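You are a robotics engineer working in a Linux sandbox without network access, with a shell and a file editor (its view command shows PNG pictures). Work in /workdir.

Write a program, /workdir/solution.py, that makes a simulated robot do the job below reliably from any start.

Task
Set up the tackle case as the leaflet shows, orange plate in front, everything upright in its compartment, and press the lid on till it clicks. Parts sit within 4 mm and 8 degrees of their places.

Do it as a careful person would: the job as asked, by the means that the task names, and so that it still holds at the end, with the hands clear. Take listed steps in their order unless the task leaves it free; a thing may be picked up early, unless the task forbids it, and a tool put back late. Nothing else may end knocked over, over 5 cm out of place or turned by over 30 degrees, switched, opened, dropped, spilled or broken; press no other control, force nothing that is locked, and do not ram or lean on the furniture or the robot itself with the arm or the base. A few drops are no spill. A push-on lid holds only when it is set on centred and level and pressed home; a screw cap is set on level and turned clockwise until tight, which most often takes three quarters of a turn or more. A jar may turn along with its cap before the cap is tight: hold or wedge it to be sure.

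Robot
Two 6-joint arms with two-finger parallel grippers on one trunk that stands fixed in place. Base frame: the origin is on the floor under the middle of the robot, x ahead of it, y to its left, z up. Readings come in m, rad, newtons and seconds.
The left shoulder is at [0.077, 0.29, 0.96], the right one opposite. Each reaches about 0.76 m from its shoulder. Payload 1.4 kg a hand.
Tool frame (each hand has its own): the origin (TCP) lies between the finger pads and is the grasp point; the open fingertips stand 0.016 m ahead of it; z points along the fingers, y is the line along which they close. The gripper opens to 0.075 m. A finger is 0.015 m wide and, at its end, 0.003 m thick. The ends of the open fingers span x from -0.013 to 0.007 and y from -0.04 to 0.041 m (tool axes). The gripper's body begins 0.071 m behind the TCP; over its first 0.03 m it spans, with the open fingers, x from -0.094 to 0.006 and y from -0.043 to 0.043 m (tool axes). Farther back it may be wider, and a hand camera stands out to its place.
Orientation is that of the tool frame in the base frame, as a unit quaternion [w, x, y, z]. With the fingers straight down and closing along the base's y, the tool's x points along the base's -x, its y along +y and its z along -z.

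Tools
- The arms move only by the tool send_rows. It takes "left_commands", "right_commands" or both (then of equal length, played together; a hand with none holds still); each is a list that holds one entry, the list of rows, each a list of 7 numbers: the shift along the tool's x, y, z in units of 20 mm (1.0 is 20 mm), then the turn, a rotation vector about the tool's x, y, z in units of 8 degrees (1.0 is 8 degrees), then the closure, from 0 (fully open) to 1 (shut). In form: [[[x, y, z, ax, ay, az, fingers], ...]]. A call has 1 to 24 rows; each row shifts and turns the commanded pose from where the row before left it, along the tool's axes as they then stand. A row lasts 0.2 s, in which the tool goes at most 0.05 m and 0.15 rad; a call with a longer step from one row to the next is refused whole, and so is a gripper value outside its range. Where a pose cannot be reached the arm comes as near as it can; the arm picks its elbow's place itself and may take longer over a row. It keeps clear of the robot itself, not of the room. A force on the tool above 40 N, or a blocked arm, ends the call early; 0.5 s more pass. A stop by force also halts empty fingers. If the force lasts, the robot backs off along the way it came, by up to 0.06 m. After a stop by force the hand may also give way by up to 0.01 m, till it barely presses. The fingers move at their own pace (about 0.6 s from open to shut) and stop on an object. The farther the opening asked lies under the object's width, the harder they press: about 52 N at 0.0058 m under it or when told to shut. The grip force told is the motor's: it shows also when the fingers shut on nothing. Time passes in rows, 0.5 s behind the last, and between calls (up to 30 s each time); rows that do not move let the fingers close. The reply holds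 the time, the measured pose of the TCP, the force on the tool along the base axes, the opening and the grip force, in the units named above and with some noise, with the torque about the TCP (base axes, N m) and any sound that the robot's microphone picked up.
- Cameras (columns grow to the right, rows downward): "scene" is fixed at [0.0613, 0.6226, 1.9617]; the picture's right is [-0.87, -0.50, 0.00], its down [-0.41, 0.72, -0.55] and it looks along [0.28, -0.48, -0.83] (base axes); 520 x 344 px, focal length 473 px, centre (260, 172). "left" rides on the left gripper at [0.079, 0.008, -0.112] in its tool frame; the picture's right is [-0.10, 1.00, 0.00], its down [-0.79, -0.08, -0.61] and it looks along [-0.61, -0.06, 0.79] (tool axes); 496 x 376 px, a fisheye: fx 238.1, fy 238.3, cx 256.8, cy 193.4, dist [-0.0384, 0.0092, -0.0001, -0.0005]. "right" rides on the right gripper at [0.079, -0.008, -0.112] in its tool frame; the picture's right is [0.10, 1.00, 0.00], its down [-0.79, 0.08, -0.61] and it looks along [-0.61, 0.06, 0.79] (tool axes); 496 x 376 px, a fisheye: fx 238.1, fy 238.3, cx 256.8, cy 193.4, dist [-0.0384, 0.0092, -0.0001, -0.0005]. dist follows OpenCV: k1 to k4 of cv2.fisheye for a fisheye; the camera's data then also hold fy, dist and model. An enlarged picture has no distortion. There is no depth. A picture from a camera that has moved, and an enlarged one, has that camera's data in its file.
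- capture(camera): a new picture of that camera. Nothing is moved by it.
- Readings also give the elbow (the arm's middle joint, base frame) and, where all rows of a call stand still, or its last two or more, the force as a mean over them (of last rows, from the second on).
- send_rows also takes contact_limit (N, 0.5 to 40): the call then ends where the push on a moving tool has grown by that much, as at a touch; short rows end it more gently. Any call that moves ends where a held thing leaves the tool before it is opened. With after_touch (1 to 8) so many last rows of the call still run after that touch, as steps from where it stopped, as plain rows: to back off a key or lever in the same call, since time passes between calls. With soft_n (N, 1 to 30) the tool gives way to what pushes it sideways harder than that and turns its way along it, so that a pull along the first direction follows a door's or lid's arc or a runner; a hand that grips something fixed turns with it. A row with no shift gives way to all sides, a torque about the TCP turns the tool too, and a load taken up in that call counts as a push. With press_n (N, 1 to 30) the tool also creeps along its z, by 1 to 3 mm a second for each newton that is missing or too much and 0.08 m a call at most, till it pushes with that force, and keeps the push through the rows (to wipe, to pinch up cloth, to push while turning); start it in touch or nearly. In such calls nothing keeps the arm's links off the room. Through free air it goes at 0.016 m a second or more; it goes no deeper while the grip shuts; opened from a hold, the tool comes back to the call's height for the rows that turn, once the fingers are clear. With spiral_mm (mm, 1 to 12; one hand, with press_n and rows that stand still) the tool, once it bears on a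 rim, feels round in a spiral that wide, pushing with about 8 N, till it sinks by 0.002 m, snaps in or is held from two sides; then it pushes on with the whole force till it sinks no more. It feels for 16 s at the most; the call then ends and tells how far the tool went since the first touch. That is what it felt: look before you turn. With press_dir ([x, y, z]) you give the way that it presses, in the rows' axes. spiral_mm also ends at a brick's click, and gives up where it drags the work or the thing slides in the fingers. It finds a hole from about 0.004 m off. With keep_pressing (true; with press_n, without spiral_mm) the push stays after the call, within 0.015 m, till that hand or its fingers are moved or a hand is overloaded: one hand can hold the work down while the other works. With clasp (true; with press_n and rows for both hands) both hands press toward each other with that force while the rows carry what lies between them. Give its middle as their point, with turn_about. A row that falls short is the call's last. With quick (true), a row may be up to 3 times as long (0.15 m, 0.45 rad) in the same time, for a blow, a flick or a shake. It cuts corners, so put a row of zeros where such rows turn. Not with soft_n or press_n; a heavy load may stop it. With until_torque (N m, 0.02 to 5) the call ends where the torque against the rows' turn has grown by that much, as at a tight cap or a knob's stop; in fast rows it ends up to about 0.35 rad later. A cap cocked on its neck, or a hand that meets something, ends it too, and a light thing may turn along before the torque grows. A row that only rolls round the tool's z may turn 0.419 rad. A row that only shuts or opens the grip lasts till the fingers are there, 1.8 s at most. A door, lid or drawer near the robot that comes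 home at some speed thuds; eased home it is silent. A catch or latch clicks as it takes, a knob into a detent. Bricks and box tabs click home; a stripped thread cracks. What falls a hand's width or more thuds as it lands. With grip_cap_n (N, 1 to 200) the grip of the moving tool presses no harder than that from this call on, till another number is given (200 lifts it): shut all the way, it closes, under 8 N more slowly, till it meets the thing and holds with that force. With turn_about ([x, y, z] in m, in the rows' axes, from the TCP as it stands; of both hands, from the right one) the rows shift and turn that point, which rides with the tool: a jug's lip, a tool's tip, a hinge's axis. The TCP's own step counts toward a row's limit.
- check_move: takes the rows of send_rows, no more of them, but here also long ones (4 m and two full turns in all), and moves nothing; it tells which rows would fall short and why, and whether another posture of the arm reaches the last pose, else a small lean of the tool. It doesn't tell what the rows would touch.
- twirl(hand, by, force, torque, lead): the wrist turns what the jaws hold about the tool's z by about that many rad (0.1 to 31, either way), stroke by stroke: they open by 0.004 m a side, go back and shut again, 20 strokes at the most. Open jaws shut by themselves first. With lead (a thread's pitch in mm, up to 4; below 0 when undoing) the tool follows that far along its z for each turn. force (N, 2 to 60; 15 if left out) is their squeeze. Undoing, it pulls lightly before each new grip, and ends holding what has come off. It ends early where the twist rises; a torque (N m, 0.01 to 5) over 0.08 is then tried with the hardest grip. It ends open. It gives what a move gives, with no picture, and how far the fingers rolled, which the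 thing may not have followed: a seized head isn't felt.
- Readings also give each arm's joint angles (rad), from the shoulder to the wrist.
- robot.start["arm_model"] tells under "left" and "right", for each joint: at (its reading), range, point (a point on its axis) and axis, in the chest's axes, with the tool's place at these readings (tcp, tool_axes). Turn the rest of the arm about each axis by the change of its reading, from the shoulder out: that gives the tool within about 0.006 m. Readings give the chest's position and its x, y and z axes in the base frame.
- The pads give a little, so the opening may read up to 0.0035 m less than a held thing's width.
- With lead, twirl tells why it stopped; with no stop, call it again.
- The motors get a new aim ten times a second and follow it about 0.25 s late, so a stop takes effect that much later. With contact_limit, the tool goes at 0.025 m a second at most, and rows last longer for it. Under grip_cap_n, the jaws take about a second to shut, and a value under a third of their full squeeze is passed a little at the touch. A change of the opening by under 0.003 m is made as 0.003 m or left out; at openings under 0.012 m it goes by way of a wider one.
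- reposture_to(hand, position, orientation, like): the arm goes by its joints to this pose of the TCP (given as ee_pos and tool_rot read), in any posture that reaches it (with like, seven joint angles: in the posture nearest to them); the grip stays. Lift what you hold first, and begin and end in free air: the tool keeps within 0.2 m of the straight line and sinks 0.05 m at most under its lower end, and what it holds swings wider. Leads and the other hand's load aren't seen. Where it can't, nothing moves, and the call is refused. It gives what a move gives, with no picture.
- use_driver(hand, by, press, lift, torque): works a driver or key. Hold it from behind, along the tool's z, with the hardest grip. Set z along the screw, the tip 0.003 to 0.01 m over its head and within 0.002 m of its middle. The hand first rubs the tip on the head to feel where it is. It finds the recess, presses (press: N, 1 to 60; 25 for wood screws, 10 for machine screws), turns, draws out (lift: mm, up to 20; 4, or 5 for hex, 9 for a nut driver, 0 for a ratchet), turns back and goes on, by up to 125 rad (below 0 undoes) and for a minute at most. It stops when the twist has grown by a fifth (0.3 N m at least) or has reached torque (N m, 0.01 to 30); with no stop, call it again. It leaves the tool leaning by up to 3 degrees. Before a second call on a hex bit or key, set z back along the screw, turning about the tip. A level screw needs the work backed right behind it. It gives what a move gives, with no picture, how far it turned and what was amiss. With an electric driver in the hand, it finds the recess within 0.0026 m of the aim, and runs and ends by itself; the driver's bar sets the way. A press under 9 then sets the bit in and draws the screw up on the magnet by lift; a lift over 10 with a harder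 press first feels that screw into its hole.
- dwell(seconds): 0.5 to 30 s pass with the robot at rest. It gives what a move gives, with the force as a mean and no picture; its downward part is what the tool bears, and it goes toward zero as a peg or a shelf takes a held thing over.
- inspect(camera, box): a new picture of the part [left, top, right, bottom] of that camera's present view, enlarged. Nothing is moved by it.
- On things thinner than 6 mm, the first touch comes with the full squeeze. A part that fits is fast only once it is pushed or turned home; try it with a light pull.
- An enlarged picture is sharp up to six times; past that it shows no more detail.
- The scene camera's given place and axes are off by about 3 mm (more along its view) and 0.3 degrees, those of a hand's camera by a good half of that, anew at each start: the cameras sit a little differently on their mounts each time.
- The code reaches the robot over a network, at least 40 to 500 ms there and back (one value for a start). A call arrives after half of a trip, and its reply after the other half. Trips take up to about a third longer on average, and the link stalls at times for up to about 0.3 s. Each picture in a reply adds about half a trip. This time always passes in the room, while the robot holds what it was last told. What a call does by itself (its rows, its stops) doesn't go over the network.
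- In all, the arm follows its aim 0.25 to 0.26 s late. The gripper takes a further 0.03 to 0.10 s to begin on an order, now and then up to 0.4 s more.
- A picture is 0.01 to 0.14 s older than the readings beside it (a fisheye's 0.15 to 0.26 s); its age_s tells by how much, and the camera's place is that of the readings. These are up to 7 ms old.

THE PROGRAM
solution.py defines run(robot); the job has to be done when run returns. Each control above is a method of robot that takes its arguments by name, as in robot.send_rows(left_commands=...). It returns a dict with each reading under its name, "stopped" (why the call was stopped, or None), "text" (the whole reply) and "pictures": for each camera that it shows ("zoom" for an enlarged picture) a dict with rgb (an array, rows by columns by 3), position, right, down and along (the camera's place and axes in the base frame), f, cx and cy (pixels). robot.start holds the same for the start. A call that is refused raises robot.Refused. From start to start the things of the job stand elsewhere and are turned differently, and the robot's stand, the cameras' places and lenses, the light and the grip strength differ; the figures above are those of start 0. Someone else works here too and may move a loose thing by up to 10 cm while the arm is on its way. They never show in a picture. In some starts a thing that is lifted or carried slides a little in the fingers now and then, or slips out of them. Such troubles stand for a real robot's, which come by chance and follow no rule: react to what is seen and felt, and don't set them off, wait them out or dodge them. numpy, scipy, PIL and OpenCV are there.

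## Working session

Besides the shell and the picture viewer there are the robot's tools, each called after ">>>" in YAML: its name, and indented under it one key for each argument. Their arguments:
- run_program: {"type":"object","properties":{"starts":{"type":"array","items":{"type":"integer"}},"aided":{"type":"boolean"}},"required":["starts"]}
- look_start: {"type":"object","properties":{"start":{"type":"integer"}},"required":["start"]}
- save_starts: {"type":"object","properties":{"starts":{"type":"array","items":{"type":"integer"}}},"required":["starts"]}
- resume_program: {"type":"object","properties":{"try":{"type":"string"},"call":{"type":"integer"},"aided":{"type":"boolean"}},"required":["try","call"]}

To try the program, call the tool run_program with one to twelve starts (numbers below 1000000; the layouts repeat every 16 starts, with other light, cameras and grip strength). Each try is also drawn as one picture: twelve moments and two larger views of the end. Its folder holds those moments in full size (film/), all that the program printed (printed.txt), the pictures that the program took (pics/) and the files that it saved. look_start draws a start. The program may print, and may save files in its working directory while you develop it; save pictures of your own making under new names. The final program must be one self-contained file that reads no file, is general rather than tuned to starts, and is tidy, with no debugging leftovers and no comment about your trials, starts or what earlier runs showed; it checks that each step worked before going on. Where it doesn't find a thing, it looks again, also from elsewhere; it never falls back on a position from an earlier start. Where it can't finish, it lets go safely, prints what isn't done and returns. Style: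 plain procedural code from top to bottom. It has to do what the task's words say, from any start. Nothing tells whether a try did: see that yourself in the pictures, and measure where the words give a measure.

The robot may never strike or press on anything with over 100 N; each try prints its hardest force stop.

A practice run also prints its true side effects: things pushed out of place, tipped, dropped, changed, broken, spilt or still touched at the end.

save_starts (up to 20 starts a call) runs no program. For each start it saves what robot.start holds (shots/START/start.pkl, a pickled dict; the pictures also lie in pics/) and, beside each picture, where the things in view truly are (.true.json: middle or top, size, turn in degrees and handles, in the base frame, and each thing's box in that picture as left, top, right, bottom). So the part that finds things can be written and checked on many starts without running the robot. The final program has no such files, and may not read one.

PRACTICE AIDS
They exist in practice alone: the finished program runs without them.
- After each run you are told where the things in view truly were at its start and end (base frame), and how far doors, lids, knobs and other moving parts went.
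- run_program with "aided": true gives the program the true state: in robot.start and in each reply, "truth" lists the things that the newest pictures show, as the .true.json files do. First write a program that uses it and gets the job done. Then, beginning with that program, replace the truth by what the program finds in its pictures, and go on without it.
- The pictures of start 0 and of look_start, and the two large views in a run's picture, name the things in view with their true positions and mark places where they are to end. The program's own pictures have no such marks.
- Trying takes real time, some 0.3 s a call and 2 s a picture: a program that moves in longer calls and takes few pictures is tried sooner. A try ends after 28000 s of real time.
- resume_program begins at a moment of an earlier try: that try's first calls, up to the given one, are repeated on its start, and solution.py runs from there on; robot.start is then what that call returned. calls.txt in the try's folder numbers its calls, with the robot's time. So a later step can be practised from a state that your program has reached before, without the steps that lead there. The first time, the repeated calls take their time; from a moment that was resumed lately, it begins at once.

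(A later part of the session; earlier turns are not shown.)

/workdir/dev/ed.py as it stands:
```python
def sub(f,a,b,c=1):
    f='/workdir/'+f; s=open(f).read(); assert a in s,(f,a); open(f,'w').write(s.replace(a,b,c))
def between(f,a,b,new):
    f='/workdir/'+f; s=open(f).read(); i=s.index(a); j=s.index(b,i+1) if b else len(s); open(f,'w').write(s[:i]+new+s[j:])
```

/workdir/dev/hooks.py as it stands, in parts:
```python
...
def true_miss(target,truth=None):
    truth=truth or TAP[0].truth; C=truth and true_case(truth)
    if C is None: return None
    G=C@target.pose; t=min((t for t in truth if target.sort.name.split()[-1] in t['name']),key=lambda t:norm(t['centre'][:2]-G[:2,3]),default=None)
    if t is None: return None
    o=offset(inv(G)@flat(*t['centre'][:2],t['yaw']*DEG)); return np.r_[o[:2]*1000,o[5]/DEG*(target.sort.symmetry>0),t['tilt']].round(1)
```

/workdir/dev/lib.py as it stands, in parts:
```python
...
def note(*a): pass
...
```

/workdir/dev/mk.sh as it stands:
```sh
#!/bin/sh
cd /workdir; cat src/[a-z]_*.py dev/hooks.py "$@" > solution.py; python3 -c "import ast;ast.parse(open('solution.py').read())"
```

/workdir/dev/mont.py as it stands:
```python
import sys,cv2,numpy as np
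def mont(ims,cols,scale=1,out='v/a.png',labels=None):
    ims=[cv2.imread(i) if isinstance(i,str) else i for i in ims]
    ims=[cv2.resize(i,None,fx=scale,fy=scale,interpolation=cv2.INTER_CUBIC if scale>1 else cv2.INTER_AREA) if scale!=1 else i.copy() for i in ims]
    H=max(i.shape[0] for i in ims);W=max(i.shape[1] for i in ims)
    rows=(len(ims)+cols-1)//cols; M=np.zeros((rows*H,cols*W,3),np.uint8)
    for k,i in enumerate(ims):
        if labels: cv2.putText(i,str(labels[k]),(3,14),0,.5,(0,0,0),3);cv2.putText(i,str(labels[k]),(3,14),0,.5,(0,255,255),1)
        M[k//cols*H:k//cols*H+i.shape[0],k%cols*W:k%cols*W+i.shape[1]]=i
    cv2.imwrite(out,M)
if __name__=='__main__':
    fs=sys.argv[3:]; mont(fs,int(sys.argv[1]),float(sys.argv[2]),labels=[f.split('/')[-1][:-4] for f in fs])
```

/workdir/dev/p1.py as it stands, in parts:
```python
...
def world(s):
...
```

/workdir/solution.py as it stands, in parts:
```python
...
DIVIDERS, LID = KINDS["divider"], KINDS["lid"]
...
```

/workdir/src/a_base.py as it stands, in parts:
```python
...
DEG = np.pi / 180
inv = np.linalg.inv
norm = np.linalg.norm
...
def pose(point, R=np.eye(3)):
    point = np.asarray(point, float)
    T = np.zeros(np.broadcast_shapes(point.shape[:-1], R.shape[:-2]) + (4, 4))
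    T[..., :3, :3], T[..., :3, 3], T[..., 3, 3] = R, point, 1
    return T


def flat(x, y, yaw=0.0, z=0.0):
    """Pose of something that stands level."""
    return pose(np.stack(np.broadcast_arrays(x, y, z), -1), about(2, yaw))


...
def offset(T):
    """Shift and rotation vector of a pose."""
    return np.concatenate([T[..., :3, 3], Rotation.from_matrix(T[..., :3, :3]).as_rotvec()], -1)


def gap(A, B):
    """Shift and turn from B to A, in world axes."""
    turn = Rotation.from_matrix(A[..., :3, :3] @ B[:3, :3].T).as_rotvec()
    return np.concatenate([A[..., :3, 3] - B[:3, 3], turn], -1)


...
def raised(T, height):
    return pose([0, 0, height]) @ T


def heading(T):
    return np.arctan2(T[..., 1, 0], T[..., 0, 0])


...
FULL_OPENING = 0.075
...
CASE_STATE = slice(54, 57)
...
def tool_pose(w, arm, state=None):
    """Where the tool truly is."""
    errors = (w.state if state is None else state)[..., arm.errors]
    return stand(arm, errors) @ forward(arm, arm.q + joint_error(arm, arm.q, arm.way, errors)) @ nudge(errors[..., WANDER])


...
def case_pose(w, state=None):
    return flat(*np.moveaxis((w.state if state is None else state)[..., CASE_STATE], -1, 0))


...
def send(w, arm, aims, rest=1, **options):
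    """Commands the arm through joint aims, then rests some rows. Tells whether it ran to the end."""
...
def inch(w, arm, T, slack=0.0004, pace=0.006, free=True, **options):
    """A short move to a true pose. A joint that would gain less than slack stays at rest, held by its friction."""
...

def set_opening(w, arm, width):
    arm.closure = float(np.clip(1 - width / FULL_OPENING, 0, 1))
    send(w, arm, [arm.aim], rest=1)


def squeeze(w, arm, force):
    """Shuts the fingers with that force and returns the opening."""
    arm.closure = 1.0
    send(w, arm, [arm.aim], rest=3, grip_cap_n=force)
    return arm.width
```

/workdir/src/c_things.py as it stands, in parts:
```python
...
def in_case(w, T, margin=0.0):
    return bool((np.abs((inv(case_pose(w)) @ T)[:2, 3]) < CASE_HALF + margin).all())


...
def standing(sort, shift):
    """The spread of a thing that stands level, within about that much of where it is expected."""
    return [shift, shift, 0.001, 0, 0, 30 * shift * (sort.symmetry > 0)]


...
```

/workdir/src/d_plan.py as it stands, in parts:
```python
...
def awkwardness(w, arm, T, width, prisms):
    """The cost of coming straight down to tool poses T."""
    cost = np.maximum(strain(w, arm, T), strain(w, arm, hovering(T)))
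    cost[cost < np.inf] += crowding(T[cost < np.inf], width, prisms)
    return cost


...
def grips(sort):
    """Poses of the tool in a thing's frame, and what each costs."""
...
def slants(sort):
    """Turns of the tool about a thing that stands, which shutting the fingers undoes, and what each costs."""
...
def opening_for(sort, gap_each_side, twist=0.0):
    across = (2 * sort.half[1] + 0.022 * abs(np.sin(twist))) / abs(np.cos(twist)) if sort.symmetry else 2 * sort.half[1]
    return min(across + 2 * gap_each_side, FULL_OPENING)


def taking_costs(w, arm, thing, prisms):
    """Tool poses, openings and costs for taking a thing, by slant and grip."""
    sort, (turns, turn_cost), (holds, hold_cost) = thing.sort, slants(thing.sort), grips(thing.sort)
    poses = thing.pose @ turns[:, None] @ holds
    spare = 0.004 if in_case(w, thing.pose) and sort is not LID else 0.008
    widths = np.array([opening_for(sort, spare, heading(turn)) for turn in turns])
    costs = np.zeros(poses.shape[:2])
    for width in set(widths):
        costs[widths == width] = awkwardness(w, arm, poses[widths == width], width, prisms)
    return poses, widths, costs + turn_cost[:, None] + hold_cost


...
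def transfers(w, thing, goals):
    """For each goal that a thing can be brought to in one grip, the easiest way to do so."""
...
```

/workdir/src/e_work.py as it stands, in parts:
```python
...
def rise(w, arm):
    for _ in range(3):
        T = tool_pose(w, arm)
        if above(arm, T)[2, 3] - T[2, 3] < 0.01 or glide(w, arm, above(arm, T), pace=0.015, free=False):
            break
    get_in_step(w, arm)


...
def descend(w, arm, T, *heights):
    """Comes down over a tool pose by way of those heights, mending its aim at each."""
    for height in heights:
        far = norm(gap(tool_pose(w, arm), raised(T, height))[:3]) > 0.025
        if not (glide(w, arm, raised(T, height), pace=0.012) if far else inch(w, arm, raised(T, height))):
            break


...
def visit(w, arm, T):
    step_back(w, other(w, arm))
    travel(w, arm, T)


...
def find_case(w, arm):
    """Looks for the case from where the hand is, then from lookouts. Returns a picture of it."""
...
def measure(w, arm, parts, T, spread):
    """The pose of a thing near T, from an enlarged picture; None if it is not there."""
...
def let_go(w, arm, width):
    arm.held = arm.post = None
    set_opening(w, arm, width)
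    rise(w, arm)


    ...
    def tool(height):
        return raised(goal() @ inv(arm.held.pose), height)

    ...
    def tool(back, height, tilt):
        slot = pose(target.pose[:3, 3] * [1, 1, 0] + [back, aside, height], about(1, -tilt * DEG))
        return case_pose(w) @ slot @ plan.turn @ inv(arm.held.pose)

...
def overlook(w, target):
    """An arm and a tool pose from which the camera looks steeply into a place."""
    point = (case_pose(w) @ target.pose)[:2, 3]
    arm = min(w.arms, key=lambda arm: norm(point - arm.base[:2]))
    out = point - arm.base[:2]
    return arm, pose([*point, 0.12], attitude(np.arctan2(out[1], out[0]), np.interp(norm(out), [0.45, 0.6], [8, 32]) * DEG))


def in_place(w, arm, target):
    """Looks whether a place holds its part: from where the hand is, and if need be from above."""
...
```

```bash
cd /workdir; sed -n 1,270p src/e_work.py
```

```text
# ---------------------------------------------------------------- getting about

PARKING = (0.30, 0.42, 0.24, 10, 12)
CASE_LOOKOUTS = [(0.46, 0.08, 0.25, -25, 17), (0.40, 0.16, 0.26, -40, 20), (0.50, 0.22, 0.26, -10, 22)]
TABLE_LOOKOUTS = [(0.46, 0.08, 0.25, -25, 17), (0.34, 0.10, 0.22, -28, 12), (0.50, 0.34, 0.25, 0, 20), PARKING]
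MORE_LOOKOUTS = [(0.58, 0.12, 0.18, -15, 38), (0.60, 0.38, 0.18, 5, 38), (0.46, 0.55, 0.20, 25, 20),
                 (0.42, 0.28, 0.16, 25, 8), (0.40, 0.00, 0.16, -40, 10), (0.28, 0.24, 0.16, -10, 0)]


def lookout(arm, x, y, z, yaw, lean):
    """A pose of the left tool, mirrored for the right one; angles in degrees."""
    return pose([x, y * arm.side, z], attitude(yaw * arm.side * DEG, lean * DEG))


def other(w, arm):
    return w.arms[arm is w.arms[0]]


def above(arm, T):
    """The pose over T at which this hand and what it holds pass over everything."""
    if not arm.held:
        return hovering(T)
    return hovering(T, apply(arm.held.pose, footprint(arm.held.sort.extent)))


def rise(w, arm):
    for _ in range(3):
        T = tool_pose(w, arm)
        if above(arm, T)[2, 3] - T[2, 3] < 0.01 or glide(w, arm, above(arm, T), pace=0.015, free=False):
            break
    get_in_step(w, arm)


def travel(w, arm, *targets):
    """Goes up, then over to the targets."""
    for pace in (0.03, 0.02, 0.01):
        rise(w, arm)
        if glide(w, arm, *targets, pace=pace):
            return
    raise Unfinished(f"the {arm.hand} arm is blocked")


def descend(w, arm, T, *heights):
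    """Comes down over a tool pose by way of those heights, mending its aim at each."""
    for height in heights:
        far = norm(gap(tool_pose(w, arm), raised(T, height))[:3]) > 0.025
        if not (glide(w, arm, raised(T, height), pace=0.012) if far else inch(w, arm, raised(T, height))):
            break


def step_back(w, arm):
    """Sends an arm to its post, out of the other one's way."""
    post = lookout(arm, *PARKING) if arm.post is None else arm.post
    if norm(gap(tool_pose(w, arm), post)[:3]) > 0.025:
        travel(w, arm, post)


def visit(w, arm, T):
    step_back(w, other(w, arm))
    travel(w, arm, T)


# ---------------------------------------------------------------- looking

PLATE = grid([-CASE_HALF[0] - 0.002], np.linspace(-0.028, 0.028, 8), np.linspace(0.014, 0.026, 4))


def find_case(w, arm):
    """Looks for the case from where the hand is, then from lookouts. Returns a picture of it."""
    for place in [None] + CASE_LOOKOUTS:
        if place:
            visit(w, arm, lookout(arm, *place))
        view = snap(w, arm)
        if (w.spread[CASE_STATE, CASE_STATE][0, 0] < 0.05 ** 2 and track_case(w, view)) or spot_case(w, view):
            return view
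    raise Unfinished("the case was not found")


def calibrate(w, arm):
    """Learns the errors of an arm and its camera by looking at the case from several sides."""
    visit(w, arm, lookout(arm, *CASE_LOOKOUTS[0]))
    set_opening(w, arm, FULL_OPENING)
    balance(w, arm)
    views = [find_case(w, arm)]
    for back, aside, height, yaw, lean in ((0.06, 0.05, 0.17, -50, 22), (0.08, 0, 0.16, 15, 25), (0, 0.04, 0.2, -20, 40)):
        x, y = w.state[CASE_STATE][:2]
        x, y = min(x - back, 0.48 if lean < 30 else 0.56), max(y * arm.side + aside, 0)
        travel(w, arm, lookout(arm, x, y, height, yaw, lean))
        views.append(find_case(w, arm))
    seat_camera(w, arm, views)


def plate_in_front(w, arm):
    """Whether the side of the case that faces the robot bears the orange plate."""
    x, y, yaw = w.state[CASE_STATE]
    shares = []
    for aside in (0.03, -0.03):
        visit(w, arm, pose([min(x - 0.14, 0.45), y + aside, 0.16], attitude(-0.3 * arm.side, 15 * DEG)))
        view = find_case(w, arm)
        shares.append(share_of(view, "orange", apply(case_pose(w) @ flat(0, 0, wrap(yaw, np.pi) - yaw), PLATE)))
    return np.mean(shares) > 0.35


def look(w, arm):
    """Keeps the case and the loose things up to date from where the hand is."""
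    view = snap(w, arm)
    track_case(w, view)
    notice(w, view)


def missing(w):
    """The sorts of which fewer loose ones are known than places wait for."""
    waiting = [each.sort for each in w.places if not each.filled]
    return [sort for sort in waiting if sum(each is sort for each in waiting) > len(loose(w, sort))]


def survey(w, lookouts, enough=lambda: False):
    """Looks over the table with both hands in turn, until it has seen enough."""
    for arm in sorted(w.arms, key=lambda arm: arm.side * tool_pose(w, arm)[1, 3]):
        for place in lookouts:
            if not enough():
                visit(w, arm, lookout(arm, *place))
                look(w, arm)


def find(w, sort):
    """The loose things of a sort; searches for them if none is known."""
    for lookouts in (TABLE_LOOKOUTS, MORE_LOOKOUTS):
        survey(w, lookouts, lambda: loose(w, sort))
    if not loose(w, sort):
        raise Unfinished(f"no {sort.name} was found")
    return loose(w, sort)


def measure(w, arm, parts, T, spread):
    """The pose of a thing near T, from an enlarged picture; None if it is not there."""
    points = apply(T, np.vstack([shape for _, shape in parts]))
    view = snap(w, arm, points.mean(0), norm(points - points.mean(0), axis=1).max() + 0.012)
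    T, agrees, in_view = fit_outline(w, view, parts, T, spread)
    note("measure", round(agrees, 2), round(in_view, 2), round(filled(w, view, parts, T), 2))
    return T if agrees > 0.45 and in_view > 0.25 and filled(w, view, parts, T) > 0.35 else None


def forget(w, thing):
    w.things = [each for each in w.things if each is not thing]


def still_there(w, arm, thing):
    """Measures a thing from close by; forgets it if it is gone."""
    T = measure(w, arm, thing.sort.parts, thing.pose, standing(thing.sort, 0.004))
    if T is None:
        forget(w, thing)
        return False
    thing.pose, thing.doubt = flat(*T[:2, 3], heading(T), T[2, 3]), 0.0
    return True


# ---------------------------------------------------------------- taking and laying

def gripped(arm, sort):
    """Whether the fingers stand as far apart as that sort of thing is wide."""
    return max(2 * sort.half[1] - 0.006, 0.0007) < arm.width < 2 * sort.half[1] + 0.004


def check_grip(w, arm):
    """Measures how the held thing sits in the fingers. Tells whether it is still there and upright."""
    held = arm.held
    if not gripped(arm, held.sort):
        return False
    if held.sort is not DIVIDERS:
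        spread = [0.003, 0.003, 0.0015, 0, 0, 0.08 * (held.sort.symmetry > 0)]
        T = measure(w, arm, held.sort.parts, tool_pose(w, arm) @ held.pose, spread)
        if T is None:
            return False
        note("grip", offset(inv(tool_pose(w, arm) @ held.pose) @ T) * 1000)
        held.pose = inv(tool_pose(w, arm)) @ T
    return True


def let_go(w, arm, width):
    arm.held = arm.post = None
    set_opening(w, arm, width)
    rise(w, arm)


def take(w, plan):
    """Picks a thing up, unless a closer look shows it elsewhere than planned. Tells whether it is held."""
    arm, thing, planned = plan.arm, plan.thing, plan.thing.pose
    visit(w, arm, hovering(planned @ plan.approach))
    set_opening(w, arm, plan.width)
    look(w, arm)
    top = thing.sort.height - thing.sort.grip_height + 0.012
    for heights in ((top + 0.012, top + 0.006), (top, 0.4 * top, 0)):
        if not still_there(w, arm, thing) or np.any(np.abs(gap(thing.pose, planned)) > np.repeat([0.007, 0.12], 3)):
            return False
        descend(w, arm, thing.pose @ plan.approach, *heights)
    sunk = inv(thing.pose @ plan.approach) @ tool_pose(w, arm)
    note("sunk", offset(sunk) * 1000)
    if norm(sunk[:3, 3]) > 0.005:
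        return False
    squeeze(w, arm, 20 if thing.sort not in (DIVIDERS, LID) else 50)
    note("width", arm.width)
    if not gripped(arm, thing.sort):
        let_go(w, arm, plan.width)
        return False
    forget(w, thing)
    shift = (inv(thing.pose @ plan.approach) @ tool_pose(w, arm))[:3, 3] * [1, 0, 1]
    arm.held = SimpleNamespace(sort=thing.sort, pose=inv(plan.hold @ pose(shift)), home=thing.pose)
    rise(w, arm)
    if thing.sort is LID:
        out = tool_pose(w, arm)[:2, 3] - arm.base[:2]
        arm.post = pose([*(out * min(0.45 / norm(out) - 1, 0)), 0.02]) @ above(arm, thing.pose @ plan.hold)
        travel(w, arm, arm.post)
    return True


def lay(w, arm, goal):
    """Sets the held thing down at the pose that goal() gives. Tells whether it was still held there."""
    sort = arm.held.sort

    def tool(height):
        return raised(goal() @ inv(arm.held.pose), height)

    travel(w, arm, above(arm, tool(0)))
    if in_case(w, goal()):
        find_case(w, arm)
        travel(w, arm, above(arm, tool(0)))
    held = check_grip(w, arm)
    if gripped(arm, sort):
        descend(w, arm, tool(0), 0.04, 0.02, 0.013)
        held = check_grip(w, arm) and held
        descend(w, arm, tool(0), 0.008, 0.004)
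        inch(w, arm, tool(-0.001), free=False)
        note("laid", offset(inv(goal()) @ tool_pose(w, arm) @ arm.held.pose) * 1000)
    widths = [opening_for(sort, spare) for spare in (0.006, 0.004, 0.003)]
    roomy = [width for width in widths if crowding(tool_pose(w, arm), width, obstacles(w)) < np.inf]
    let_go(w, arm, max(roomy + [opening_for(sort, RELEASE_GAP)]))
    return held


def set_aside(w, thing, zone, onward=None):
    """Tries once to move a thing to a free spot outside a zone, from which it can go on to the onward pose."""
    plans = []
    for plan in transfers(w, thing, free_spots(w, thing, zone)[:120]):
        plan.cost = plan.laying
        if onward is not None:
            stood, thing.pose = thing.pose, plan.goal
            plan.cost += min([then.cost - 4 for then in transfers(w, thing, [onward])] + [99])
            thing.pose = stood
        plans.append(plan)
        if plan.cost < 0.3 * len(plans):
            break
    if not plans:
        return look_closer(w, thing)
    plan = min(plans, key=lambda plan: plan.cost)
    note("aside", thing.sort.name, plan.arm.hand, thing.pose[:2, 3], plan.goal[:2, 3], len(plans), plan.cost)
    if take(w, plan):
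        lay(w, plan.arm, lambda: plan.goal @ plan.turn)
        look(w, plan.arm)


def look_closer(w, thing):
    """Looks again at a thing for which no grip was found."""
    arm = w.arms[int(thing.pose[1, 3] < 0)]
    out = thing.pose[:2, 3] - arm.base[:2]
    reach = np.clip(norm(out) - 0.03, 0.25, 0.6)
    T = pose([*(arm.base[:2] + out / norm(out) * reach), 0.11],
             attitude(np.arctan2(out[1], out[0]), np.interp(reach, [0.4, 0.6], [10, 38]) * DEG))
    visit(w, arm, T)
    forget(w, thing)
```

```bash
cd /workdir; sed -n 271,530p src/e_work.py
```

```text
    look(w, arm)


# ---------------------------------------------------------------- the case

def slide_case(w, stroke):
    """Grips a wall of the case and slides it along the stroke's route."""
    arm, start = stroke.arm, stroke.route[0]
    visit(w, arm, hovering(start @ stroke.hold))
    set_opening(w, arm, WALL_OPENING)
    notice(w, find_case(w, arm))
    if norm(gap(case_pose(w), start)[:2]) > 0.012 or blocking(w, stroke.route):
        return
    travel(w, arm, hovering(case_pose(w) @ stroke.hold))
    descend(w, arm, case_pose(w) @ stroke.hold, 0.022, 0)
    if 0.001 < squeeze(w, arm, 50) < 0.006:
        hold = inv(case_pose(w)) @ tool_pose(w, arm)
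        glide(w, arm, *(stroke.route[1:] @ hold), pace=0.015, free=False)
        moved = tool_pose(w, arm) @ inv(hold)
        w.state[CASE_STATE] = *moved[:2, 3], heading(moved)
    loosen_case(w, 0.005, 0.05)
    let_go(w, arm, WALL_OPENING)
    notice(w, find_case(w, arm))


def stand_case(w, places, slack):
    """Slides the case, clearing its way first, until those places are within reach. Tells whether they are."""
    goal = best_stand(w, places, slack)
    if goal is None:
        return False
    note("stand", w.state[CASE_STATE], goal[:2, 3], heading(goal))
    for _ in range(40):
        if np.all(np.abs(gap(case_pose(w), goal)) < np.repeat([0.012, 4 * DEG], 3)):
            return True
        route = case_route(case_pose(w), goal)
        things = blocking(w, route)
        if things:
            set_aside(w, things[w.random.integers(len(things))], swept(route))
            continue
        stroke = best_stroke(w, route)
        if stroke.cost == np.inf:
            break
        note("stroke", stroke.arm.hand, stroke.hold[:2, 3], len(stroke.route), len(route))
        slide_case(w, stroke)
        note("case", w.state[CASE_STATE])
    raise Unfinished("the case could not be brought within reach")


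def set_up_case(w):
    """Finds the case and everything else, and stands the case within reach with its plate in front."""
    for arm in w.arms:
        calibrate(w, arm)
    if not plate_in_front(w, w.arms[int(w.state[CASE_STATE][1] < 0)]):
        w.state[CASE_STATE][2] += np.pi
    survey(w, TABLE_LOOKOUTS)
    survey(w, MORE_LOOKOUTS, lambda: not missing(w))
    note("missing", [sort.name for sort in missing(w)], len(w.things), len(w.rack))
    outline = apply(case_pose(w), footprint(CASE_HALF))[:, 0]
    w.edge = min([thing.pose[0, 3] - thing.sort.half[0] for thing in w.things] + [outline.min()]) - 0.025
    w.back = outline.max() + 0.02
    if not (stand_case(w, w.places, 10 * DEG) or stand_case(w, w.places[:6], 40 * DEG)):
        raise Unfinished("there is no room for the case within reach")


# ---------------------------------------------------------------- dividers

def side_view(w, arm):
    """A tool pose at an end of the case, from which the camera sees the dividers' faces."""
    return case_pose(w) @ pose([0, 0.21 * arm.side, 0.235], attitude(-arm.side * np.pi / 2, 40 * DEG))


def watch_divider(w, arm):
    """Measures the held divider with the other hand's camera, which sees it from the side."""
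    watcher = other(w, arm)
    track_case(w, snap(w, watcher))
    T = measure(w, watcher, DIVIDERS.parts, tool_pose(w, arm) @ arm.held.pose, [0.005, 0, 0.004, 0, 0.12, 0])
    if T is not None:
        note("watched", offset(inv(tool_pose(w, arm) @ arm.held.pose) @ T) * 1000)
        arm.held.pose = inv(tool_pose(w, arm)) @ T
    return T is not None


def seated(w, watcher, target):
    """Looks whether a slot holds its divider, and no higher than it should."""
    view = find_case(w, watcher)
    T = case_pose(w) @ target.pose
    view = snap(w, watcher, T[:3, 3] + [0, 0, 0.025], 0.045)
    face, over = [share_of(view, "orange", apply(T, grid(np.linspace(-0.018, 0.018, 9), [-0.001 * watcher.side], heights)))
                  for heights in ([0.015, 0.025, 0.033], [0.039])]
    note("seated", face, over)
    return face > 0.7 and not over > 0.3


def slot_in(w, plan, target):
    """Leads the held divider into its slot: near corner first, then against that wall until the far one drops."""
    arm, watcher = plan.arm, other(w, plan.arm)

    def tool(back, height, tilt):
        slot = pose(target.pose[:3, 3] * [1, 1, 0] + [back, aside, height], about(1, -tilt * DEG))
        return case_pose(w) @ slot @ plan.turn @ inv(arm.held.pose)

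    def depth():
        return RIM - (tool_pose(w, arm) @ arm.held.pose)[2, 3]

    for back, aside in 0.001 * np.array([(0, 0), (0, 0), (-1, -1), (0, 1), (-2, 0), (1.5, 0), (0, -2), (0, 2)]):
        watcher.post = side_view(w, watcher)
        visit(w, arm, above(arm, tool(back, RIM, 3)))
        find_case(w, arm)
        if not gripped(arm, DIVIDERS):
            break
        travel(w, arm, above(arm, tool(back, RIM, 3)))
        descend(w, arm, tool(back, RIM, 3), 0.014, 0.01)
        track_case(w, snap(w, arm))
        watch_divider(w, arm)
        descend(w, arm, tool(back, RIM, 3), 0.007, 0.004)
        for step in ((back, RIM - 0.005, 3), (-0.003, RIM - 0.007, 2), (-0.002, RIM - 0.016, 0)):
            inch(w, arm, tool(*step), 0.0007, pace=0.004, free=False)
            note("slot", offset(inv(case_pose(w) @ target.pose) @ tool_pose(w, arm) @ arm.held.pose @ inv(plan.turn)) * 1000)
            if depth() > 0.008:
                break
        loosen_case(w, 0.001, 0.005)
        if depth() > 0.008:
            glide(w, arm, tool(0, CASE_FLOOR - 0.01, 0), pace=0.008, free=False)
            glide(w, arm, tool(0, CASE_FLOOR, 0), pace=0.008, free=False)
            note("depth", depth())
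            if depth() > 0.03:
                break
    else:
        raise Unfinished("a divider does not go into its slot")
    let_go(w, arm, opening_for(DIVIDERS, 0.007))


# ---------------------------------------------------------------- the lid

def press_on(w, plan, target):
    """Sets the held lid on the rim and presses until it clicks. Tells whether it did."""
    arm = plan.arm

    def tool(height):
        return raised(case_pose(w) @ target.pose @ plan.turn @ inv(arm.held.pose), height)

    w.heard = ""
    for _ in range(6):
        visit(w, arm, above(arm, tool(0)))
        if not gripped(arm, LID):
            break
        if not track_case(w, snap(w, arm)):
            step_back(w, arm)
            find_case(w, other(w, arm))
            visit(w, arm, above(arm, tool(0)))
        check_grip(w, arm)
        descend(w, arm, tool(0), 0.028, 0.021)
        note("track", track_case(w, snap(w, arm)))
        descend(w, arm, tool(0), 0.016, 0.012)
        for height in (0.005, -0.002, -0.012):
            inch(w, arm, tool(height), 0.0007, free=False)
        note("lid", offset(inv(case_pose(w) @ target.pose @ plan.turn) @ tool_pose(w, arm) @ arm.held.pose) * 1000)
        loosen_case(w, 0.001, 0.005)
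        for force in (16, 26):
            if "snap" not in w.heard and gap(tool_pose(w, arm), tool(0))[2] < 0.005:
                send(w, arm, [arm.aim], rest=10, press_n=force, press_dir=(-tool_pose(w, arm)[2, :3]).tolist())
                arm.aim, arm.in_step = arm.q, False
        if "snap" in w.heard:
            break
    else:
        raise Unfinished("the lid does not click home")
    let_go(w, arm, opening_for(LID, 0.01))
    return "snap" in w.heard


# ---------------------------------------------------------------- packing

def overlook(w, target):
    """An arm and a tool pose from which the camera looks steeply into a place."""
    point = (case_pose(w) @ target.pose)[:2, 3]
    arm = min(w.arms, key=lambda arm: norm(point - arm.base[:2]))
    out = point - arm.base[:2]
    return arm, pose([*point, 0.12], attitude(np.arctan2(out[1], out[0]), np.interp(norm(out), [0.45, 0.6], [8, 32]) * DEG))


def in_place(w, arm, target):
    """Looks whether a place holds its part: from where the hand is, and if need be from above."""
    good = False
    for again in (False, True):
        if again:
            arm, T = overlook(w, target)
            visit(w, arm, T)
        find_case(w, arm)
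        T = measure(w, arm, target.sort.parts, case_pose(w) @ target.pose, standing(target.sort, 0.003))
        if T is not None:
            miss = offset(inv(case_pose(w) @ target.pose) @ T)
            note("in place", target.sort.name, miss * 1000, true_miss(target))
            good = good or norm(miss[:2]) < 0.005 and abs(miss[2]) < 0.004 and abs(miss[5]) < 7 * DEG
    return good


def pack(w, target):
    """Brings a part to its place, by way of a nearer spot if one grip will not do."""
    for _ in range(8):
        goal = case_pose(w) @ target.pose
        things = find(w, target.sort)
        things = [thing for thing in things if in_case(w, thing.pose)] or things
        plans = [plan for thing in things for plan in transfers(w, thing, [goal]) if plan.cost < 16]
        if not plans:
            set_aside(w, things[0], [], goal)
            continue
        plan = min(plans, key=lambda plan: plan.cost)
        note("pack", target.sort.name, plan.arm.hand, plan.thing.pose[:2, 3], round(plan.cost, 1))
        if not take(w, plan):
            continue
        if target.sort is LID:
            target.filled = press_on(w, plan, target)
        elif target.sort is DIVIDERS:
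            slot_in(w, plan, target)
            target.filled = seated(w, other(w, plan.arm), target)
        else:
            lay(w, plan.arm, lambda: case_pose(w) @ target.pose @ plan.turn)
            target.filled = in_place(w, plan.arm, target)
        if target.filled:
            checkpoint(w)
            return
        look(w, plan.arm)
    raise Unfinished(f"the {target.sort.name} could not be put in its place")


def do_job(w):
    set_up_case(w)
    checkpoint(w)
    fill_case(w)


def fill_case(w):
    for places in (w.places[:6], w.places[6:]):
        waiting = [target for target in places if not target.filled]
        for arm in w.arms:
            arm.post = None
        if len(waiting) == 11 and not stand_case(w, waiting, 10 * DEG):
            raise Unfinished("there is no room for the case within reach")
        for target in waiting:
            pack(w, target)


def run(robot):
    w = begin(robot)
    try:
        do_job(w)
    except Unfinished as reason:
        print("Not done:", reason)
    for arm in w.arms:
        if arm.held:
            lay(w, arm, lambda: arm.held.home)
        arm.post = None
        step_back(w, arm)
```

```bash
cd /workdir; cat dev/ed.py dev/p1.py dev/q1.py; cat dev/lib.py | head -50
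```

```text
def sub(f,a,b,c=1):
    f='/workdir/'+f; s=open(f).read(); assert a in s,(f,a); open(f,'w').write(s.replace(a,b,c))
def between(f,a,b,new):
    f='/workdir/'+f; s=open(f).read(); i=s.index(a); j=s.index(b,i+1) if b else len(s); open(f,'w').write(s[:i]+new+s[j:])
from lib import *
NM={'gold jigging lure':'gold lure','teal jigging lure':'teal lure','green bait pot':'green pot','black bait pot':'black pot','blue line spool':'spool','pink depth weight':'pink weight'}
LIDS={0:(.64,-.50,-16),1:(.57,-.3,90),2:(.59,-.37,0),3:(.56,-.45,100),4:(.64,-.32,80),5:(.57,-.55,90),6:(.60,-.58,18),7:(.77,-.28,82),8:(.62,-.32,0),9:(.68,-.41,0),10:(.75,-.40,-18),11:(.54,-.46,90),12:(.54,-.45,80),13:(.6,-.75,90),14:(.57,-.42,100),15:(.58,-.42,70)}
def world(s):
    st=pickle.load(open(f'shots/{s}/start.pkl','rb')); w=begin(SimpleNamespace(start=st)); T=truth(s)
    w.state[CASE_STATE]=[*T[0]['centre'][:2],(T[0]['yaw']+90)*DEG]
    for t in T[1:]:
        k=KINDS[NM.get(t['name'],t['name'])]; w.things.append(SimpleNamespace(sort=k,pose=flat(*t['centre'][:2],(t['yaw']+90*(k is DIVIDERS))*DEG,k.level)))
        if k is DIVIDERS: w.rack.append(w.things[-1].pose)
    x,y,a=LIDS[s]; w.things.append(SimpleNamespace(sort=LID,pose=flat(x,y,a*DEG)))
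    w.edge=min(t.pose[0,3]-t.sort.half[0] for t in w.things)-.025; w.back=apply(case_pose(w),footprint(CASE_HALF))[:,0].max()+.02
    return w
if __name__=='__main__':
  for s in range(16):
    w=world(s); t0=time.time(); out=[]
    for places,slack in((w.places,10),(w.places[:6],40),(w.places[6:],10)):
        S=best_stand(w,places,slack*DEG)
        if S is None: out.append(None); continue
        parts=[t for t in w.things if t.sort not in(DIVIDERS,LID)]; R=case_route(case_pose(w),S); way=blocking(w,R)
        out.append((np.round([*S[:2,3],heading(S)/DEG],2).tolist(),len(way),round(float(stand_costs(w,S[None],places)[0]),1)))
        keep=w.things; w.things=[t for t in w.things if not any(t is u for u in way)]
        for k in range(5):
            b=best_stroke(w,case_route(case_pose(w),S))
            if b.cost==np.inf: out.append('stuck'); break
            out.append((b.arm.hand[0],(b.hold[:2,3]*100).round().tolist(),len(b.route),round(float(b.cost),1))); w.state[CASE_STATE]=*b.route[-1][:2,3],heading(b.route[-1])
            if np.allclose(b.route[-1],S): break
        w.things=keep
        if len(places)==17: break
    print(s,out,round(time.time()-t0,1))
from lib import *
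# q1.py run start idx place
def trace(n,s,i0,k,back=6,fwd=3):
    st,log=load(n,s); tgt=leaflet()[k]
    j=max(p for p in pics(log) if p<i0); held=pickle.loads(log[j][2]['world'])['held']; h=int(held[1] is not None)
    print(s,tgt.sort.name,'hand',h)
    for i in range(i0-back,i0+fwd):
        w=world_at(st,log[i+1]); a=w.arms[h]; T=tool_pose(w,a); E=inv(case_pose(w)@tgt.pose)@T@held[h][1]; C=inv(case_pose(w)@tgt.pose)@T
        t=min((t for t in log[i][2]['truth'] if tgt.sort.name.split()[-1] in t['name']),key=lambda t:norm(t['centre'][:2]-T[:2,3]+[-.0,0]))
        print(' ',i+1,log[i][0][:7],'est',(E[:3,3]*1000).round(1),'true',true_miss(tgt,log[i][2]['truth']),'z',round(t['foot_top_z'][0]*1000-740),'w',round(a.width*1000,1),('yaw %d lean %d'%(np.arctan2(C[1,2],C[0,2])/DEG,np.arccos(-C[2,2])/DEG)) if i==i0 else '')
if __name__=='__main__':
  for a in sys.argv[2:]: trace(sys.argv[1],*map(int,a.split(':')))
import sys,glob,pickle,json,time
sys.path.insert(0,'/workdir/dev')
for _f in sorted(glob.glob('/workdir/src/[a-z]_*.py')): exec(compile(open(_f).read(),_f,'exec'))
from mont import mont
def note(*a): pass
np.set_printoptions(precision=3,suppress=True,linewidth=220)
def rundir(n,s='*'): return glob.glob(f'/workdir/runs/{int(n):03d}_start{s}')[0]
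def _ld(d):
    st,log=pickle.load(open(d+'/log.pkl','rb'))
    if len(st.get('pictures') or {})<3 or 'arm_model' not in st:
        first=min(glob.glob('/workdir/runs/*_start'+d.split('start')[1]+'/log.pkl')); st=pickle.load(open(first,'rb'))[0]
    return st,log
def load(n,s='*'): return _ld(rundir(n,s))
def world_at(st,entry):
    w=begin(SimpleNamespace(start=st)); s=entry[3]; w.state=s['state'].copy() if len(s['state'])==57 else w.state
    for a,d in zip(w.arms,s['arms']): a.__dict__.update(d); a.link=a.q-BACKLASH*a.way
    if 'spread' in s: w.spread=s['spread'].astype(float)
    if 'world' in entry[2]:
        d=pickle.loads(entry[2]['world']); w.things=[SimpleNamespace(sort=KINDS[n],pose=T,doubt=1,merit=1) for n,T in d['things']]
        for p,f in zip(w.places,d['filled']): p.filled=f
        for a,h in zip(w.arms,d['held']): a.held=h and SimpleNamespace(sort=KINDS[h[0]],pose=h[1])
    return w
def view_at(st,entry):
    w=world_at(st,entry); p=dict(list(entry[2]['pictures'].values())[0]); p['rgb']=cv2.imdecode(p['rgb'],1)
    arm=w.arms[entry[1]['camera']=='right']
    w.robot=SimpleNamespace(capture=lambda **k:{'pictures':{arm.hand:p}},inspect=lambda **k:{'pictures':{'zoom':p}})
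    return w,snap(w,arm,None if entry[0]=='capture' else np.array([.5,0,0]))
def pics(log): return [i for i,e in enumerate(log) if e[0] in('capture','inspect')]
def bgr(v): return v.rgb[...,::-1].copy()
def dots(im,uv,c=(0,0,255),r=0):
    for u,v in np.asarray(uv).reshape(-1,2):
        if abs(u)<5000 and abs(v)<5000: cv2.circle(im,(int(u),int(v)),r,c,-1)
    return im
def logs(n): return [(int(d.split('start')[1]),*_ld(d)) for d in sorted(glob.glob(f'/workdir/runs/{int(n):03d}_*'))]
def truth(s): return json.load(open(glob.glob(f'/workdir/shots/{s%16}/pics/*scene*.true.json')[0]))['things']

def replay(w,entry):
    """view of a logged picture inside an existing world w"""
    p=dict(list(entry[2]['pictures'].values())[0]); p['rgb']=cv2.imdecode(p['rgb'],1); h=int(entry[1]['camera']=='right'); arm=w.arms[h]; d=entry[3]['arms'][h]
    note_posture(w,arm,d['q'],forward(arm,d['q'])); arm.way=d['way']; arm.link=arm.q-BACKLASH*arm.way; arm.width=d['width']
    w.robot=SimpleNamespace(capture=lambda **k:{'pictures':{arm.hand:p}},inspect=lambda **k:{'pictures':{'zoom':p}})
    return snap(w,arm,None if entry[0]=='capture' else np.array([.5,0,0]))
def scatter(x,y,c,xr,yr,gx,gy,W=260,H=220):
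    im=np.full((H,W,3),255,np.uint8); f=lambda a,b:(int((a-xr[0])/(xr[1]-xr[0])*W),int(H-(b-yr[0])/(yr[1]-yr[0])*H))
    for g in np.arange(np.ceil(xr[0]/gx)*gx,xr[1],gx): cv2.line(im,f(g,yr[0]),f(g,yr[1]),(120,)*3 if abs(g)<1e-9 else (220,)*3)
    for g in np.arange(np.ceil(yr[0]/gy)*gy,yr[1],gy): cv2.line(im,f(xr[0],g),f(xr[1],g),(120,)*3 if abs(g)<1e-9 else (220,)*3)
    C=cv2.applyColorMap((255*(c-np.min(c))/(np.ptp(c)+1e-9)).astype(np.uint8)[:,None],cv2.COLORMAP_JET)[:,0]
    for a,b,k in zip(x,y,C): cv2.circle(im,f(a,b),1,tuple(int(v) for v in k),-1)
    cv2.rectangle(im,(0,0),(W-1,H-1),(0,0,0)); return im
_h=open('/workdir/dev/hooks.py').read(); exec(_h[_h.index('def true_case'):])
```

```bash
cd /workdir; cat > /tmp/e.py <<'EOF'
import sys; sys.path.insert(0,'dev')
from ed import *
between('src/a_base.py','def set_opening','def squeeze','''def set_opening(w, arm, width):
    """Moves the fingers to that opening, with the joints left at rest, and waits until they are there."""
    arm.closure = float(np.clip(1 - width / FULL_OPENING, 0, 1))
    for _ in range(3):
        send(w, arm, [arm.q + arm.bias if arm.in_step else arm.aim])
        if abs(arm.width - width) < 0.002:
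            break


''')
between('src/e_work.py','def let_go','def take','''def let_go(w, arm, width):
    """Opens the fingers and draws them off, slowly at first."""
    arm.held = arm.post = None
    set_opening(w, arm, width)
    T = tool_pose(w, arm)
    note("open", width, arm.width)
    for height in (0.007, 0.018):
        inch(w, arm, raised(T, height), pace=0.004, free=False)
        note("up", gap(tool_pose(w, arm), T)[:3] @ T[:3, :3] * 1000)
    rise(w, arm)


''')
between('src/e_work.py','''        descend(w, arm, tool(0), 0.04, 0.02, 0.013)''','''    roomy = ''','''        descend(w, arm, tool(0), 0.04, 0.022)
        for _ in range(4):
            descend(w, arm, tool(0), 0.013, 0.008, 0.004)
            inch(w, arm, tool(0.0005), free=False)
            note("laid", offset(inv(goal()) @ tool_pose(w, arm) @ arm.held.pose) * 1000)
            if norm(gap(tool_pose(w, arm) @ arm.held.pose, goal())[:2]) < (0.0013 if in_case(w, goal()) else 0.01):
                break
    widths = [opening_for(sort, spare) for spare in (0.009, 0.007, 0.005, 0.004, 0.003)]
''')
between('src/e_work.py','def in_place','def pack','''def in_place(w, arm, target):
    """Looks whether a place holds its part: from where the hand is, and in doubt from above too."""
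    misses = []
    for allowed in (0.002, 0.0028):
        find_case(w, arm)
        T = measure(w, arm, target.sort.parts, case_pose(w) @ target.pose, standing(target.sort, 0.003))
        if T is not None:
            misses.append(offset(inv(case_pose(w) @ target.pose) @ T))
            note("in place", target.sort.name, misses[-1] * 1000, true_miss(target))
            miss = np.mean(misses, 0)
            if norm(miss[:2]) < allowed and abs(miss[2]) < 0.003 and abs(miss[5]) < 30 * allowed:
                return True
        arm, T = overlook(w, target)
        visit(w, arm, T)
    return False


''')
sub('src/d_plan.py',"spare = 0.004 if in_case","spare = 0.003 if in_case")
EOF
python3 /tmp/e.py; cat > dev/p3.py <<'EOF'
from p1 import *
w=world(3); S=flat(.47,0,0); w.state[CASE_STATE]=.47,0,0; w.things=[]; w.rack=[]
for k in range(6,16):
    for i,p in enumerate(w.places): p.filled=i<16 and i!=k
    p=w.places[k]; out=[]
    for r in(.003,.005):
      for a in range(0,360,45):
        t=SimpleNamespace(sort=p.sort,pose=S@pose([r*np.cos(a*DEG),r*np.sin(a*DEG),0])@p.pose); w.things=[t]
        pl=list(transfers(w,t,[S@p.pose])); out.append(f'{pl[0].cost:.0f}' if pl else '-')
    print(p.sort.name,' '.join(out))
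EOF
cd dev; time python3 p3.py
```

```text
Traceback (most recent call last):
  File "/workdir/dev/p3.py", line 2, in <module>
    w=world(3); S=flat(.47,0,0); w.state[CASE_STATE]=.47,0,0; w.things=[]; w.rack=[]
  File "/workdir/dev/p1.py", line 5, in world
    st=pickle.load(open(f'shots/{s}/start.pkl','rb')); w=begin(SimpleNamespace(start=st)); T=truth(s)
                   ~~~~^^^^^^^^^^^^^^^^^^^^^^^^^^^^^
FileNotFoundError: [Errno 2] No such file or directory: 'shots/3/start.pkl'

real	0m0.712s
user	0m0.730s
sys	0m0.096s
```

```bash
cd /workdir; time python3 dev/p3.py
```

```text
gold lure 3 2 1 2 2 2 1 2 4 3 1 3 4 3 1 3
teal lure 2 2 1 2 2 2 1 2 3 3 1 3 4 3 1 3
green pot 3 5 - 5 3 4 - 4 4 - - - 3 - - -
spool 6 - - - 6 4 4 5 - - - - 6 3 3 4
spool 6 5 4 4 6 - - - - 4 3 3 6 - - -
black pot 3 4 - 4 3 5 - 5 4 - - - 3 - - -
red bobber 0 0 1 0 0 0 0 0 1 1 1 1 0 1 1 1
yellow bobber 0 1 1 0 0 0 1 1 1 1 1 1 0 1 1 1
pink weight 1 1 1 1 1 1 1 1 1 1 2 1 1 1 2 1
purple weight 0 1 1 1 1 1 1 1 1 1 2 1 1 1 2 1
real	1m15.507s
user	1m13.687s
sys	0m1.924s
```

```bash
cd /workdir; cat > /tmp/e.py <<'EOF'
import sys; sys.path.insert(0,'dev')
from ed import *
between('src/d_plan.py','def taking_costs','def laying_poses','''def taking_costs(w, arm, thing, prisms):
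    """Tool poses, openings and costs for taking a thing, by slant and grip. Beside a wide part in the case
    only the fingertips need room: the tapered fingers then ease it away from the wall."""
    sort, (turns, turn_cost), (holds, hold_cost) = thing.sort, slants(thing.sort), grips(thing.sort)
    poses = thing.pose @ turns[:, None] @ holds
    spare, short = 0.008, 0
    if in_case(w, thing.pose) and sort is not LID:
        spare, short = (0.002, 0.009) if sort.half[1] > 0.015 else (0.005, 0)
    widths = np.array([opening_for(sort, spare, heading(turn)) for turn in turns])
    costs = np.zeros(poses.shape[:2])
    for width in set(widths):
        costs[widths == width] = awkwardness(w, arm, raised(poses[widths == width], short), width, prisms)
    return poses, widths, costs + turn_cost[:, None] + hold_cost


''')
EOF
python3 /tmp/e.py; sed -i 's/range(6,16)/range(8,10)/; s/in(.003,.005)/in(.004,.006)/' dev/p3.py; time python3 dev/p3.py; dev/mk.sh
```

```text
green pot 2 3 4 3 2 3 4 3 2 5 5 5 2 4 5 4
spool 4 6 - 6 4 3 3 3 5 - - - 4 3 3 4
real	0m12.438s
user	0m12.289s
sys	0m0.320s
```

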